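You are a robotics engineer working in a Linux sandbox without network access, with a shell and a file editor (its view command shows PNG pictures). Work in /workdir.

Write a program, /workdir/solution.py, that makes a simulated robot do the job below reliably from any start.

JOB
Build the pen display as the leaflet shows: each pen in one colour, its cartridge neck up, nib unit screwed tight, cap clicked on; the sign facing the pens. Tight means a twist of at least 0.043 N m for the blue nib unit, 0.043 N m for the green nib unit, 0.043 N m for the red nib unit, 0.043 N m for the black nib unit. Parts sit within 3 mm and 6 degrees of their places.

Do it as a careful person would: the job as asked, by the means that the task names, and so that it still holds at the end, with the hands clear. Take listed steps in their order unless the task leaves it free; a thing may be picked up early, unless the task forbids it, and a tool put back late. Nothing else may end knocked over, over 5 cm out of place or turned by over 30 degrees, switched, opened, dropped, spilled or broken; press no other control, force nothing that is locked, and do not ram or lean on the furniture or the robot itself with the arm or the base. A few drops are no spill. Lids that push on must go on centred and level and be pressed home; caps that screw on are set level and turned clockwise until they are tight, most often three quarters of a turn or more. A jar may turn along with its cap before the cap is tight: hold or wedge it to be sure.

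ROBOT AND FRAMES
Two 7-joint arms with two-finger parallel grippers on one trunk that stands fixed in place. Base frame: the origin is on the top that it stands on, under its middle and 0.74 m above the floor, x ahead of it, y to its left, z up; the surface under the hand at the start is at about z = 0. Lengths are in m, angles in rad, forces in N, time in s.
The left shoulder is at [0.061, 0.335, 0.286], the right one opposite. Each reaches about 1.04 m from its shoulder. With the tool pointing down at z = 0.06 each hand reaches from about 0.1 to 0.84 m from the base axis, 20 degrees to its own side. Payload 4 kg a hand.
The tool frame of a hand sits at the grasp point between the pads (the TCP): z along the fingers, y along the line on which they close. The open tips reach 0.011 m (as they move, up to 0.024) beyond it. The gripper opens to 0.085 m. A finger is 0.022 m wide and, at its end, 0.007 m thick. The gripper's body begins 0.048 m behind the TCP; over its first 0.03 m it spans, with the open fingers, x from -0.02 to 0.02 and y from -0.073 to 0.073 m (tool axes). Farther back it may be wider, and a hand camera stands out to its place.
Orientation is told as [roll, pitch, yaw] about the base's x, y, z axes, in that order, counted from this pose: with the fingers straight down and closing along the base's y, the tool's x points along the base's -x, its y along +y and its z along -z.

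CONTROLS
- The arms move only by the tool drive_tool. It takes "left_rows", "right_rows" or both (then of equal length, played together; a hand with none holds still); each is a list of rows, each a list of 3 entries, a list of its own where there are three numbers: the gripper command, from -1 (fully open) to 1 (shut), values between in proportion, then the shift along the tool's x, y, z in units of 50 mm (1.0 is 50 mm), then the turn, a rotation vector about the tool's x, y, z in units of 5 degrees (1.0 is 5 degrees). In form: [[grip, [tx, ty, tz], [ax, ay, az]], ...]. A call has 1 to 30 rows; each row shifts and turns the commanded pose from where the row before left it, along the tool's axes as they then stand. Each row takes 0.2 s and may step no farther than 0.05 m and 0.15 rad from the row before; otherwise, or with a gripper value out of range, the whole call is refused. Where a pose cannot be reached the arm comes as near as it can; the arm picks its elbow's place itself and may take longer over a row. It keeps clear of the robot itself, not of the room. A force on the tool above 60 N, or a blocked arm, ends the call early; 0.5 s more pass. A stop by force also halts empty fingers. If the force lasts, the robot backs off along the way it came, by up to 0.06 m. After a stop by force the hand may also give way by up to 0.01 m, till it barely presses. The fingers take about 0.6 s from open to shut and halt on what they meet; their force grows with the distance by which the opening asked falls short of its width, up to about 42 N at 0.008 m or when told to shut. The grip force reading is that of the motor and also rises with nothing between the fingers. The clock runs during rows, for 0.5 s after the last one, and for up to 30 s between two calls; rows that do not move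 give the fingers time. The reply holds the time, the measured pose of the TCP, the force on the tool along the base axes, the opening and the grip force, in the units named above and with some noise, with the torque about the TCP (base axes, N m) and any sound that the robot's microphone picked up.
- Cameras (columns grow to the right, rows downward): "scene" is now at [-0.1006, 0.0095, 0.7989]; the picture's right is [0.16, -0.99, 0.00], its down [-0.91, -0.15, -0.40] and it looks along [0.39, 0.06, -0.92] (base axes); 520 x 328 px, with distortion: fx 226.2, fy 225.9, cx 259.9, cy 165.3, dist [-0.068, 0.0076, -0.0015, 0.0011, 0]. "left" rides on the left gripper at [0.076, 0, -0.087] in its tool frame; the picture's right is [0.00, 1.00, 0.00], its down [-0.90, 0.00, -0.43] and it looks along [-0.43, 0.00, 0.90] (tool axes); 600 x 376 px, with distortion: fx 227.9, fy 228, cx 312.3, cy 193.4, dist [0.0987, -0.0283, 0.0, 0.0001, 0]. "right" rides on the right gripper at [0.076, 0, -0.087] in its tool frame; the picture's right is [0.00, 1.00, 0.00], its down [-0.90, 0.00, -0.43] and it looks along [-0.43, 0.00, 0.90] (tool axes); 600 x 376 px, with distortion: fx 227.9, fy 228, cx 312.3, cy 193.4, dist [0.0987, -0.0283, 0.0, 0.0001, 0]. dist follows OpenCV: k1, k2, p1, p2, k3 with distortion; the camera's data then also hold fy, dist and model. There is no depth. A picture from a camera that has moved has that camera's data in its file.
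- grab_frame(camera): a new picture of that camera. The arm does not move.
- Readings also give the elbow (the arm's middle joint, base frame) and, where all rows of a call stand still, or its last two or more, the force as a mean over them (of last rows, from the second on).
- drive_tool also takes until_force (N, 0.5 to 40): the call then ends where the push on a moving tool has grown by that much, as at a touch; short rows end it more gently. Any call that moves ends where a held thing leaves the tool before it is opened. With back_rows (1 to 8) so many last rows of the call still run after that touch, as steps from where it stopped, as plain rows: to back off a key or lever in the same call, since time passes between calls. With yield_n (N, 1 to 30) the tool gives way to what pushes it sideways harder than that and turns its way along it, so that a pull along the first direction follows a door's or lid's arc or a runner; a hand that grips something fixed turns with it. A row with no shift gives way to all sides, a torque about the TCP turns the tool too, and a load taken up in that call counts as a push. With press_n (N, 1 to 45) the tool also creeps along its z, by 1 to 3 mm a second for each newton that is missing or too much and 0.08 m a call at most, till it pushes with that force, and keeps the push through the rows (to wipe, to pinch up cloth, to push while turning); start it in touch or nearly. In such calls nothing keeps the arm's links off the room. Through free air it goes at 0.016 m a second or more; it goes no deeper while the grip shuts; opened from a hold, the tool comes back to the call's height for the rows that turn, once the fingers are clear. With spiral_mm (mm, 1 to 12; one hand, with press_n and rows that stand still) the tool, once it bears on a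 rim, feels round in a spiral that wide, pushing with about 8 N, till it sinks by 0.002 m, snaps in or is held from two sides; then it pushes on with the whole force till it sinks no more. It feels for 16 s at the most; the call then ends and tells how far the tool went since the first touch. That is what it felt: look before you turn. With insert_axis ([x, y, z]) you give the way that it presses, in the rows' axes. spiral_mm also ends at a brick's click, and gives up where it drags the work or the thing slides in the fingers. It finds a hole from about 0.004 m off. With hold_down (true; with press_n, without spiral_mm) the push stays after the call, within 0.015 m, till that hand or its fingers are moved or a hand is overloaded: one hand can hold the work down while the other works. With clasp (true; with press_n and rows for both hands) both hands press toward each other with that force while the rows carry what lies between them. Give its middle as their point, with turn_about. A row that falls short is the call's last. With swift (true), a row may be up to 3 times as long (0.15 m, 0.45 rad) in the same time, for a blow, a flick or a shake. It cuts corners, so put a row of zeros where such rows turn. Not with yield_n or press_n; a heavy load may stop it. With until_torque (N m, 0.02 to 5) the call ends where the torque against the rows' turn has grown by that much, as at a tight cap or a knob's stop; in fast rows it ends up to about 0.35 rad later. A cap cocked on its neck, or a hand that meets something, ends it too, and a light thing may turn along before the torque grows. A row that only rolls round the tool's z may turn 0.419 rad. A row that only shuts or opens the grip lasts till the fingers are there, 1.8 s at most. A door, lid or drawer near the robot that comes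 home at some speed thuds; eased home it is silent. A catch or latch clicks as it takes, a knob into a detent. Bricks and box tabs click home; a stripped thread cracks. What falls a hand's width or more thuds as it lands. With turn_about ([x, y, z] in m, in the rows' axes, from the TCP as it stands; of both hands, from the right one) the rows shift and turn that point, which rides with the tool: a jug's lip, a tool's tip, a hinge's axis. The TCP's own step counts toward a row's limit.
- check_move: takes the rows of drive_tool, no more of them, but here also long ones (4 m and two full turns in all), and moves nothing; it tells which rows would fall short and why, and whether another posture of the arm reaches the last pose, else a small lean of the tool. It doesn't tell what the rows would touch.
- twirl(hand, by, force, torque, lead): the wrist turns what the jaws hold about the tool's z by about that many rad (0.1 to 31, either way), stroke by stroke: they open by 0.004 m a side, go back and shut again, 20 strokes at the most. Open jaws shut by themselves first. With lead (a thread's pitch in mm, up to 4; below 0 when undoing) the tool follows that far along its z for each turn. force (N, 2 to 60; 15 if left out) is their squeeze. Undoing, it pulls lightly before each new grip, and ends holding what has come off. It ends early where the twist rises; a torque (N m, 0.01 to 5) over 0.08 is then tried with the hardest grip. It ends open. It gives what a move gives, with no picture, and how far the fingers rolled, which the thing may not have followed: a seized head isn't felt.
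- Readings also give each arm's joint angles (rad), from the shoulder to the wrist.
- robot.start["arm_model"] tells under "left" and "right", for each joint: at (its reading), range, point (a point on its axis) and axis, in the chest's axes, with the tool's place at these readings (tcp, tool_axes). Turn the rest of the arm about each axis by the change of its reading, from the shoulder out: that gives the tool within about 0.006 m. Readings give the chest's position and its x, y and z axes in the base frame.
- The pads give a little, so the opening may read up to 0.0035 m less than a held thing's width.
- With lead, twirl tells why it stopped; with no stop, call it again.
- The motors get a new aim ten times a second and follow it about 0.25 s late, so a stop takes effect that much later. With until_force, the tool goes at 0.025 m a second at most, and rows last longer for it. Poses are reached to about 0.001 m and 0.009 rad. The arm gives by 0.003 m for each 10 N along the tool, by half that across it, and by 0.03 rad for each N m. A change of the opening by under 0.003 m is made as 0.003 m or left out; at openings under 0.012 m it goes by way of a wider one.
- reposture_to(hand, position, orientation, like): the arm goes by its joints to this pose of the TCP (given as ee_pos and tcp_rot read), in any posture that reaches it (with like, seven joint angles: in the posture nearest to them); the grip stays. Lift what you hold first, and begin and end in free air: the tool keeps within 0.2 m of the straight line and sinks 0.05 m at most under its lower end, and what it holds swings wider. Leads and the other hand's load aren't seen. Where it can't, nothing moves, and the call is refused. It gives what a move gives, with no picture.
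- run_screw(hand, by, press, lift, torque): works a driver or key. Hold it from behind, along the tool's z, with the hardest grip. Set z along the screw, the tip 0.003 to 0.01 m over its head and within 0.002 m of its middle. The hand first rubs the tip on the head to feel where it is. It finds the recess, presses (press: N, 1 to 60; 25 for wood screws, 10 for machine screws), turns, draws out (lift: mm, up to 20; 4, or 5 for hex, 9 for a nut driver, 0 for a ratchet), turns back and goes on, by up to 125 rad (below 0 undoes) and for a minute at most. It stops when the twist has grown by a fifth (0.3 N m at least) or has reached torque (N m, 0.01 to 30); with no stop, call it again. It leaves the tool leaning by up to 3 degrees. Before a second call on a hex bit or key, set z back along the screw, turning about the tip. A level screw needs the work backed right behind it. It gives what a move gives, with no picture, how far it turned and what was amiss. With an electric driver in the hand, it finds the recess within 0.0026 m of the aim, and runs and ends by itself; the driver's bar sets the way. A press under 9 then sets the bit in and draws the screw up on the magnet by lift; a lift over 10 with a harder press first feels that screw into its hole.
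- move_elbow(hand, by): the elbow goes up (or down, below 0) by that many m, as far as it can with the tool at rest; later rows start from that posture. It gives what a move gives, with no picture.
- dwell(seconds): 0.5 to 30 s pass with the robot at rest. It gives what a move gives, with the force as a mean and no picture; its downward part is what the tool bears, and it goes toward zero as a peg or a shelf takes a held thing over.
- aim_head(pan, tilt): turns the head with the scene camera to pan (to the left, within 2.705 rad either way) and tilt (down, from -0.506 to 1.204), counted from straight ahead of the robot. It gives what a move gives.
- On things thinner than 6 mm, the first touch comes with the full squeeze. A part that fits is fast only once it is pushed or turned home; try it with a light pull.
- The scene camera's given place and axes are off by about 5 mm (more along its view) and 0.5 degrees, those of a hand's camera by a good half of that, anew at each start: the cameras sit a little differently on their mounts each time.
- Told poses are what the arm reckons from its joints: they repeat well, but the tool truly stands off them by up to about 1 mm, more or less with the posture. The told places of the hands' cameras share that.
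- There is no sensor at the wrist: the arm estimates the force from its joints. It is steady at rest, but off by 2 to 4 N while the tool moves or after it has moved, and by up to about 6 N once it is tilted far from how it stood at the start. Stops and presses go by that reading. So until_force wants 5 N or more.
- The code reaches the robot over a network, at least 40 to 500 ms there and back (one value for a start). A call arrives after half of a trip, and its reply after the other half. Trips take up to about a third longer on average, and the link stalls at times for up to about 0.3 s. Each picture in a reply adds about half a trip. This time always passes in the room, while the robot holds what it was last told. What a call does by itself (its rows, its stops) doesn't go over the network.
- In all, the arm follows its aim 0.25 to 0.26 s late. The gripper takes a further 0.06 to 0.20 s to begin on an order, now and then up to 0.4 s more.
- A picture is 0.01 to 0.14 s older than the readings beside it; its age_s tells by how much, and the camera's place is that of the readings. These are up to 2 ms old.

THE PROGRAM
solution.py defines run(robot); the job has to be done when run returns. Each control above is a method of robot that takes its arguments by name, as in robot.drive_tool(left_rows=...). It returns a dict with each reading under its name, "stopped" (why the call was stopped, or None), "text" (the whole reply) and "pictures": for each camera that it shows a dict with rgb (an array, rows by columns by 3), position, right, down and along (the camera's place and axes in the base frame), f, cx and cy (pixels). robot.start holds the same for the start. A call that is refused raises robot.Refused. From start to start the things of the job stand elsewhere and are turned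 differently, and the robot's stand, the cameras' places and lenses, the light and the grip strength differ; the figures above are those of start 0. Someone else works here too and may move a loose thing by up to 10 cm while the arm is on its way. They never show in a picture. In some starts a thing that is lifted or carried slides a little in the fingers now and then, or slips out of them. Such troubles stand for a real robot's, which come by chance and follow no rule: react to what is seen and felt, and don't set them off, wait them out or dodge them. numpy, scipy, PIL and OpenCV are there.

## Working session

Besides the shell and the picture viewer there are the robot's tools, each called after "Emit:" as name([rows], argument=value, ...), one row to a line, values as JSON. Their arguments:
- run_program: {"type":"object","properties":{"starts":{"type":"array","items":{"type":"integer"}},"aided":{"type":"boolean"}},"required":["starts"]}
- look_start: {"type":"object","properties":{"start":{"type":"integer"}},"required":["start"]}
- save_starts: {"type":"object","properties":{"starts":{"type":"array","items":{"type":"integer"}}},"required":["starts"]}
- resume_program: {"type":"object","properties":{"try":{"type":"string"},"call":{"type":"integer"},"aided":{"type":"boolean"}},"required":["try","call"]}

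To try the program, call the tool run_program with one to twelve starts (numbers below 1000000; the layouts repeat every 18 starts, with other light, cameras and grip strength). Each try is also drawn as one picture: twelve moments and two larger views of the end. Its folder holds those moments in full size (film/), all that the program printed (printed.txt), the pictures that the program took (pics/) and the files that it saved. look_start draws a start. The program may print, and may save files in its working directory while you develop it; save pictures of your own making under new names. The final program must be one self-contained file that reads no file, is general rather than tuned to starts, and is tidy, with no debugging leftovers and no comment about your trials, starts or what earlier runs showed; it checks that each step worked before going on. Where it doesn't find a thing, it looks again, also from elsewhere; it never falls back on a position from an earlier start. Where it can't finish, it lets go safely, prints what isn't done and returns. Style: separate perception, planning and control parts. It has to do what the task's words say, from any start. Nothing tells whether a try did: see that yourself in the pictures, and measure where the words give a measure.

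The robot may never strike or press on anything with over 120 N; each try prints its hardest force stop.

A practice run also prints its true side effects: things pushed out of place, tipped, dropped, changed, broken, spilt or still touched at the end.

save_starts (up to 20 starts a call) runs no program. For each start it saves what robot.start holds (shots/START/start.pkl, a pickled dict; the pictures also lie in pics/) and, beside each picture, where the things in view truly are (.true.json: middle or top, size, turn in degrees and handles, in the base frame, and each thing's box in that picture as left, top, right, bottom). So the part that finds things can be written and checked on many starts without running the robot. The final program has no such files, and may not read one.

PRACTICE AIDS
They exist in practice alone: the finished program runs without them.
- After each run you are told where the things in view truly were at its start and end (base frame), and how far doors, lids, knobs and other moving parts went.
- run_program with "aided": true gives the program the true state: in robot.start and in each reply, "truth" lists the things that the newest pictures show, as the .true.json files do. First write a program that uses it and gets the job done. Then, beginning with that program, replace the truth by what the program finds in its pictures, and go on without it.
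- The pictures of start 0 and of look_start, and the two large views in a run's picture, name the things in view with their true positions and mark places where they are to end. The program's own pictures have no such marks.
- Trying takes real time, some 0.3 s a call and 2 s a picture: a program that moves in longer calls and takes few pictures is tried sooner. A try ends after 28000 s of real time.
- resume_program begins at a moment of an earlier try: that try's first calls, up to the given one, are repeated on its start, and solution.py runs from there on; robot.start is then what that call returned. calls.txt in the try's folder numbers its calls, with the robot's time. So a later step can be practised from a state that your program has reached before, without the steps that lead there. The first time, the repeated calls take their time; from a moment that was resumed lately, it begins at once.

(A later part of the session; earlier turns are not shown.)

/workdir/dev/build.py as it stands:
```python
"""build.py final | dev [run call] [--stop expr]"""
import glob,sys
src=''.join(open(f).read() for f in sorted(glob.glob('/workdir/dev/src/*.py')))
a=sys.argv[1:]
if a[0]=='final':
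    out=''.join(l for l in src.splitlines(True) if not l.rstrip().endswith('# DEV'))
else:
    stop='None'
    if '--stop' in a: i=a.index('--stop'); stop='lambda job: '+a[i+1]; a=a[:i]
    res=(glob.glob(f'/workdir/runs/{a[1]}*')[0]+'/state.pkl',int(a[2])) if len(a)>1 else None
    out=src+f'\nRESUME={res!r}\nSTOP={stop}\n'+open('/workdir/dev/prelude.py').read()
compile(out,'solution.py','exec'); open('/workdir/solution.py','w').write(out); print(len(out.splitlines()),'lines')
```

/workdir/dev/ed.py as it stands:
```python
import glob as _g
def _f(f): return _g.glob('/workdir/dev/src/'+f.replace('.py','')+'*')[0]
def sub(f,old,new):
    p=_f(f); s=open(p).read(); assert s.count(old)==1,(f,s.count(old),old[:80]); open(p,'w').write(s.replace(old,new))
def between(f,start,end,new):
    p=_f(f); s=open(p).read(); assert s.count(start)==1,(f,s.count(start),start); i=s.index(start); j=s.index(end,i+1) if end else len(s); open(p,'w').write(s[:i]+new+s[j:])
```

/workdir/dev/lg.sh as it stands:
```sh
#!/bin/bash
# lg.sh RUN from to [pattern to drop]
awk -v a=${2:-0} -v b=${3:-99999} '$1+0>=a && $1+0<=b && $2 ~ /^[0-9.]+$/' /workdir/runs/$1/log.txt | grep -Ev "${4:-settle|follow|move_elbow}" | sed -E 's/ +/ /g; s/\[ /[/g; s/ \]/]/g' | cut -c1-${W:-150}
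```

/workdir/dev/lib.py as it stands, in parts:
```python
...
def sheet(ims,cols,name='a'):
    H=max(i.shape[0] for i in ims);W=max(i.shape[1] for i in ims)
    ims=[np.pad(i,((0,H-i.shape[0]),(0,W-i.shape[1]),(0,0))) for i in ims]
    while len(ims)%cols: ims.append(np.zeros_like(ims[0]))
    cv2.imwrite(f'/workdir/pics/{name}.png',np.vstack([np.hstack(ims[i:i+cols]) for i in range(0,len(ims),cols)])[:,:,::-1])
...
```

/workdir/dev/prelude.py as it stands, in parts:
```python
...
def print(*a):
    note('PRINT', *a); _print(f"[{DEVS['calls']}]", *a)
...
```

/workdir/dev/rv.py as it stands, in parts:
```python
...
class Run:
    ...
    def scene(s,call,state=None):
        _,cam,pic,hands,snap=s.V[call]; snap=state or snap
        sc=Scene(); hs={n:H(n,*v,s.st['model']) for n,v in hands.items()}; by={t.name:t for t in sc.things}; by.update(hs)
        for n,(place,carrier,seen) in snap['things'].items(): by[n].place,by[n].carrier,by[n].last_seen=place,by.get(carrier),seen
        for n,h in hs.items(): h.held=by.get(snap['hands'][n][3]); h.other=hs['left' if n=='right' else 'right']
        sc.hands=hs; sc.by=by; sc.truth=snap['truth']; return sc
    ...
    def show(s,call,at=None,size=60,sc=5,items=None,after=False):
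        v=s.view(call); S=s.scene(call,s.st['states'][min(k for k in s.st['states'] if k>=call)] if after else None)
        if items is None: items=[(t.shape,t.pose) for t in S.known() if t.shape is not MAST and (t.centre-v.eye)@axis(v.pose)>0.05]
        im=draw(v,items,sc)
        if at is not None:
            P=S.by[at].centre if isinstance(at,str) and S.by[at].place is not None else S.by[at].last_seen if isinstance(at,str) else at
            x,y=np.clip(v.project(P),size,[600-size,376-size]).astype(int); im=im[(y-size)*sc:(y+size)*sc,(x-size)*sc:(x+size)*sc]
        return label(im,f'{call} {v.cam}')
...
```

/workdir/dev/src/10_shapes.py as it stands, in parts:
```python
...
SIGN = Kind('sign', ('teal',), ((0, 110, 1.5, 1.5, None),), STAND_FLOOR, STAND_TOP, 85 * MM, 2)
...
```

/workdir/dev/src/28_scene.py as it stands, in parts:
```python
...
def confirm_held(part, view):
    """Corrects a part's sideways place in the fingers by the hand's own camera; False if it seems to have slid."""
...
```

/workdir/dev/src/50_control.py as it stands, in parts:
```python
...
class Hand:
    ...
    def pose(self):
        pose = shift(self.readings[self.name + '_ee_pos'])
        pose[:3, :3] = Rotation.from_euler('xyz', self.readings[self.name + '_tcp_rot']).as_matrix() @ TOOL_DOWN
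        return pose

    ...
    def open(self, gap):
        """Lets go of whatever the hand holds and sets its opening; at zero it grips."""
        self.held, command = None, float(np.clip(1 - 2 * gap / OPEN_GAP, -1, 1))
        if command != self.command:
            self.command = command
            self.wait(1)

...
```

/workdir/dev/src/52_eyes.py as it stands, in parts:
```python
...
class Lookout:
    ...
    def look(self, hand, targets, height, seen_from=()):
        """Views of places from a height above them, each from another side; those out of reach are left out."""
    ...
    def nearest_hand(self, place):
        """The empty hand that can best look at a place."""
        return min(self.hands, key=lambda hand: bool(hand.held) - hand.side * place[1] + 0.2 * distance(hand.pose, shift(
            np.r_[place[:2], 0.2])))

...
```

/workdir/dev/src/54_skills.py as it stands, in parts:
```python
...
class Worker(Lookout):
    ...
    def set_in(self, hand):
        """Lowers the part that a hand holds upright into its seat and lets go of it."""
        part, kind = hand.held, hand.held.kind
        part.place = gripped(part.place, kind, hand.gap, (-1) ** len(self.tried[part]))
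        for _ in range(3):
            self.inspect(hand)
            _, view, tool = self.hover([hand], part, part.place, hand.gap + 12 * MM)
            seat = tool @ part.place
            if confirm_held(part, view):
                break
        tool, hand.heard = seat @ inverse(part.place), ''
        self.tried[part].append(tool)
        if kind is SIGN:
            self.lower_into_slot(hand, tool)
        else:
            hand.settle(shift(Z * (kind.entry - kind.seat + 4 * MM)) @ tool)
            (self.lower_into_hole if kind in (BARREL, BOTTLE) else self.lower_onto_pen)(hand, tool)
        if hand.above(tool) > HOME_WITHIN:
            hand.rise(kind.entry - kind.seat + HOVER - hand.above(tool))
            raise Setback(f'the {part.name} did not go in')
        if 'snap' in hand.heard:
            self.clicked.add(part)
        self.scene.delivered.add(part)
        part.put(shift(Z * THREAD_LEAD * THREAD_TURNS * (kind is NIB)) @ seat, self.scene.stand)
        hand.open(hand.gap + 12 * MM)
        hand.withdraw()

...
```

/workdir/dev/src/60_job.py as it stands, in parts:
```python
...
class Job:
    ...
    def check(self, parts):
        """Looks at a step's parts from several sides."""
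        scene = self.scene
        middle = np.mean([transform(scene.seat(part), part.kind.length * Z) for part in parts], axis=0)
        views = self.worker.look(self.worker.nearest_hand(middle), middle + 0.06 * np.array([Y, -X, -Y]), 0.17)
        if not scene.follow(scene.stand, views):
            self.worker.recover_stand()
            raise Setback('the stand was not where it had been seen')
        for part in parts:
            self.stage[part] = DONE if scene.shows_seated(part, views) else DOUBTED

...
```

Emit:
resume_program(try="016_start2", call=1218, aided=true)

```text
start 2: the program ran to its end; ended at 2585 s after 114 calls; force stops 0; side effects: none; picture: runs/018_start2/film.png
truly, at the start (base frame, m): pen stand middle [0.224, -0.131, 0.015], turned 14.0 degrees; blue pen barrel middle [0.285, 0.105, 0.049], turned -90.0 degrees; green pen barrel middle [0.285, 0.205, 0.049], turned -90.0 degrees; red pen barrel middle [0.285, 0.055, 0.049], turned -90.0 degrees; black pen barrel middle [0.285, 0.155, 0.049], turned -90.0 degrees; purple ink bottle middle [0.346, -0.435, 0.041], turned -80.0 degrees; orange ink bottle middle [0.338, -0.35, 0.041], turned -90.0 degrees; pen sign middle [0.343, 0.13, 0.061], turned -90.0 degrees; blue nib unit middle [0.359, -0.525, 0.006], turned -111.0 degrees; blue pen cap middle [0.285, -0.375, 0.036], turned 90.0 degrees; green nib unit middle [0.374, -0.284, 0.006], turned -65.0 degrees; green pen cap middle [0.306, -0.307, 0.021], turned 62.0 degrees; red pen cap middle [0.227, -0.345, 0.021], turned 44.0 degrees; black pen cap middle [0.242, -0.49, 0.021], turned 84.0 degrees; teal t-shirt middle [0.513, -0.536, 0.036], its own corners (two of the hem, then the upper outer ends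) [[0.434, -0.54, 0.005], [0.506, -0.532, 0.005], [0.562, -0.634, 0.005], [0.458, -0.459, 0.005]], the middle of its top edge [0.597, -0.559, 0.009], 20% lying open; pen leaflet middle [0.564, -0.143, 0.133], turned -90.0 degrees
truly, at the end (base frame, m): pen stand middle [0.224, -0.131, 0.015], turned 14.0 degrees; blue pen barrel middle [0.161, -0.177, 0.051], turned -110.0 degrees; green pen barrel middle [0.208, -0.166, 0.051], turned -108.0 degrees; red pen barrel middle [0.255, -0.155, 0.051], turned -108.0 degrees; black pen barrel middle [0.301, -0.144, 0.051], turned -108.0 degrees; purple ink bottle middle [0.135, -0.125, 0.037], turned -36.0 degrees; orange ink bottle middle [0.301, -0.086, 0.037], turned -140.0 degrees; pen sign middle [0.215, -0.096, 0.063], turned 14.0 degrees; blue nib unit middle [0.161, -0.177, 0.112], turned 145.0 degrees; blue pen cap middle [0.161, -0.177, 0.124], turned 100.0 degrees; green nib unit middle [0.208, -0.166, 0.112], turned -31.0 degrees; green pen cap middle [0.208, -0.166, 0.124], turned -36.0 degrees; red nib unit middle [0.255, -0.155, 0.112], turned 125.0 degrees; red pen cap middle [0.255, -0.155, 0.124], turned 51.0 degrees; black nib unit middle [0.301, -0.144, 0.112], turned 23.0 degrees; black pen cap middle [0.301, -0.144, 0.124], turned -31.0 degrees
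[1332] The display is built.
```

```bash
cd /workdir/dev; W=190 ./lg.sh 018_start2 0 9999
```

```text
1218 0.0 == teal sign 1
1226 2434.2 confirm teal sign True at [342.31 132.03 61.4] tilt 0 err [-0.69 2.03 0.4] tt 0
1227 2434.2 take teal sign left 0.17 4.00 0.00 17.00
1233 2442.2 shut 2.80 3.00 [-0.25 0.09 0.55]
1234 2443.8 == teal sign 2
1241 2451.6 inspect teal sign 0.66 d[-2.97 -0.11 0.37] r[0.07 -0.15 0.18] at [327.65 38.18 298.1] tilt 45 err [-1.35 0.18 0.1] tt 45
1245 2455.9 inspect2 -0.03 d[0. 1.29 -0.11] r[-2.8 0. -0.01] d[-0.05 0. -0.48] r[0. -0.08 -0.61]
1252 2468.2 hover left [0.9 0.32 -0.33]
1252 2468.2 own view -0.01 [0.86 5.74] d[-5.33 0.78 0.05] r[-0.33 -1.41 0.21]
1258 2478.3 inspect teal sign 0.65 d[-0.45 -0.28 0.18] r[-0.12 -0.16 -0.] at [330.31 39.97 298.08] tilt 45 err [-1.69 -0.03 0.08] tt 45
1262 2482.8 inspect2 0.17 d[0. 1.39 -0.14] r[-3.08 0. -0.01] d[0.07 0. -0.11] r[0. 0.01 -0.64]
1270 2497.2 hover left [0.2 0.14 0.16]
1270 2497.2 own view 0.01 [0.7 7.51] d[-6.87 0.65 -0.01] r[-0.23 -2.75 0.05]
1276 2506.7 inspect teal sign 0.66 d[0.49 -0.04 -0.53] r[-0.27 0.25 0.17] at [329.55 39.52 299.27] tilt 45 err [-1.45 0.52 0.27] tt 45
1280 2510.9 inspect2 0.29 d[-0. 4.56 -0.32] r[-4.75 -0. -0.] d[0.03 0. 0.13] r[-0. 0.02 0.44]
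1287 2523.3 hover left [0.02 0.08 0.31]
1287 2523.3 own view 0.12 [0.69 8.85] d[-8.04 0.65 -0.05] r[-0.29 -3.35 0.04]
1292 2528.4 corner -1 0 [-0.74 -0.87 21.85]
1295 2531.4 corner -1 0.90 [0.76 -0.97 21.95]
1298 2534.8 corner -1 -0.90 [0.46 1.03 13.85]
1299 2536.5 levelled [-1.41 0.13 14.22] [0.1 -0.4 0.01]
1300 2538.8 lowered [-0.61 1.03 -0.08]
1302 2541.2 == check 3
1318 2565.0 seated teal sign 0.24 [-0.41 -1.52 0.56] 0.21
1318 2565.0 seated teal sign -0.11 [-1.26 -1.66 -10.05] 4.09
1318 2565.0 seated teal sign 0.05 [-1.73 6.73 3.57] 4.28
1318 2565.0 == teal sign 4
1322 2570.8 hover right [0.22 0.12 0.06]
1328 2578.0 pressed teal sign -0.16
1332 2585.3 PRINT The display is built.
1332 2585.3 real 2889.33 cpu 5.98
```

```bash
cd /workdir/dev; export OMP_NUM_THREADS=1 OPENBLAS_NUM_THREADS=1; cat > /tmp/t12.py <<'E'
exec(open('/workdir/dev/rv.py').read().split("if __name__")[0])
r=Run('018_start2'); print(sorted(r.V))
ims=[r.show(k,'teal sign',size=100,sc=3) for k in (1287,1280,1276)]+[r.show(k,'teal sign',size=100,sc=3) for k in sorted(r.V)[-4:-1]]
S=r.scene(1287); print(S.by['teal sign'].place)
sheet([cv2.resize(i,(480,480)) for i in ims],3)
E
python /tmp/t12.py
```

```text
[1226, 1241, 1245, 1252, 1258, 1262, 1270, 1276, 1280, 1287, 1309, 1313, 1318, 1322]
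[[ 0.01 -1.    0.   -0.  ]
 [-1.   -0.01 -0.    0.  ]
 [ 0.   -0.   -1.    0.11]
 [ 0.    0.    0.    1.  ]]
```

View /workdir/pics/a.png

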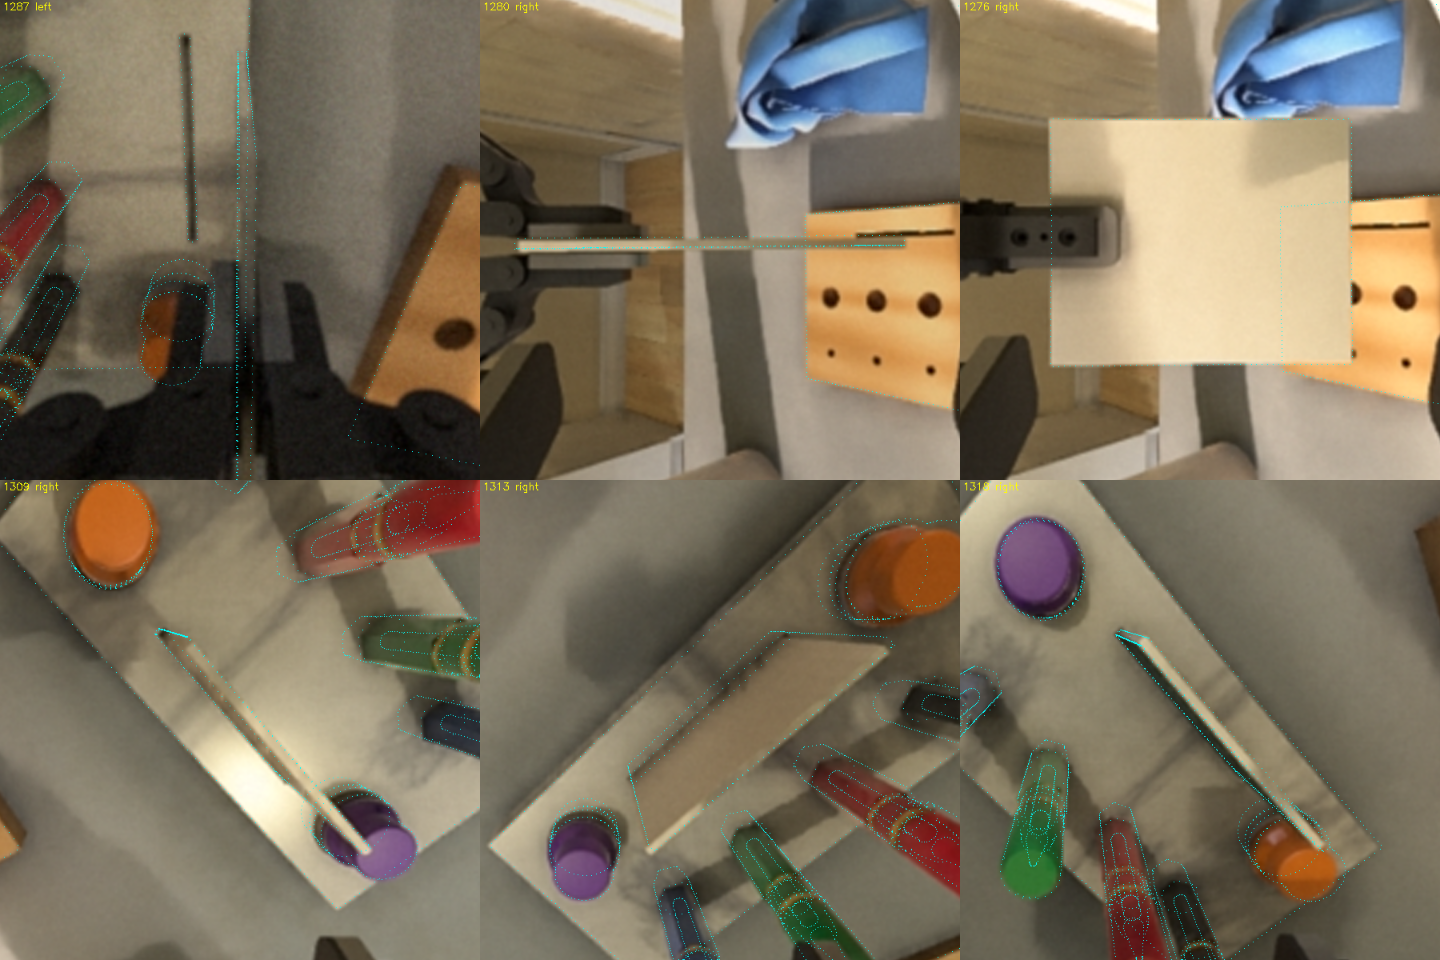

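```bash
cd /workdir/dev; export OMP_NUM_THREADS=1 OPENBLAS_NUM_THREADS=1; cat > /tmp/e.py <<'E'
exec(open('/workdir/dev/ed.py').read())
sub('54_skills','if confirm_held(part, view):','if kind is SIGN or confirm_held(part, view):')
sub('60_job','''        views = self.worker.look(self.worker.nearest_hand(middle), middle + 0.06 * np.array([Y, -X, -Y]), 0.17)
''','''        sides = np.array([-Y, -X, Y, X]) @ scene.stand.pose[:3, :3].T
        views = self.worker.look(self.worker.nearest_hand(middle), middle + 0.04 * sides[:3], 0.17, 0.07 * sides[1:])
''')
sub('60_job','Looks at a step\'s parts from several sides.','Looks at a step\'s parts from several sides, first from the front.')
E
python /tmp/e.py; cd ..; python dev/build.py dev
```

```text
2416 lines
```

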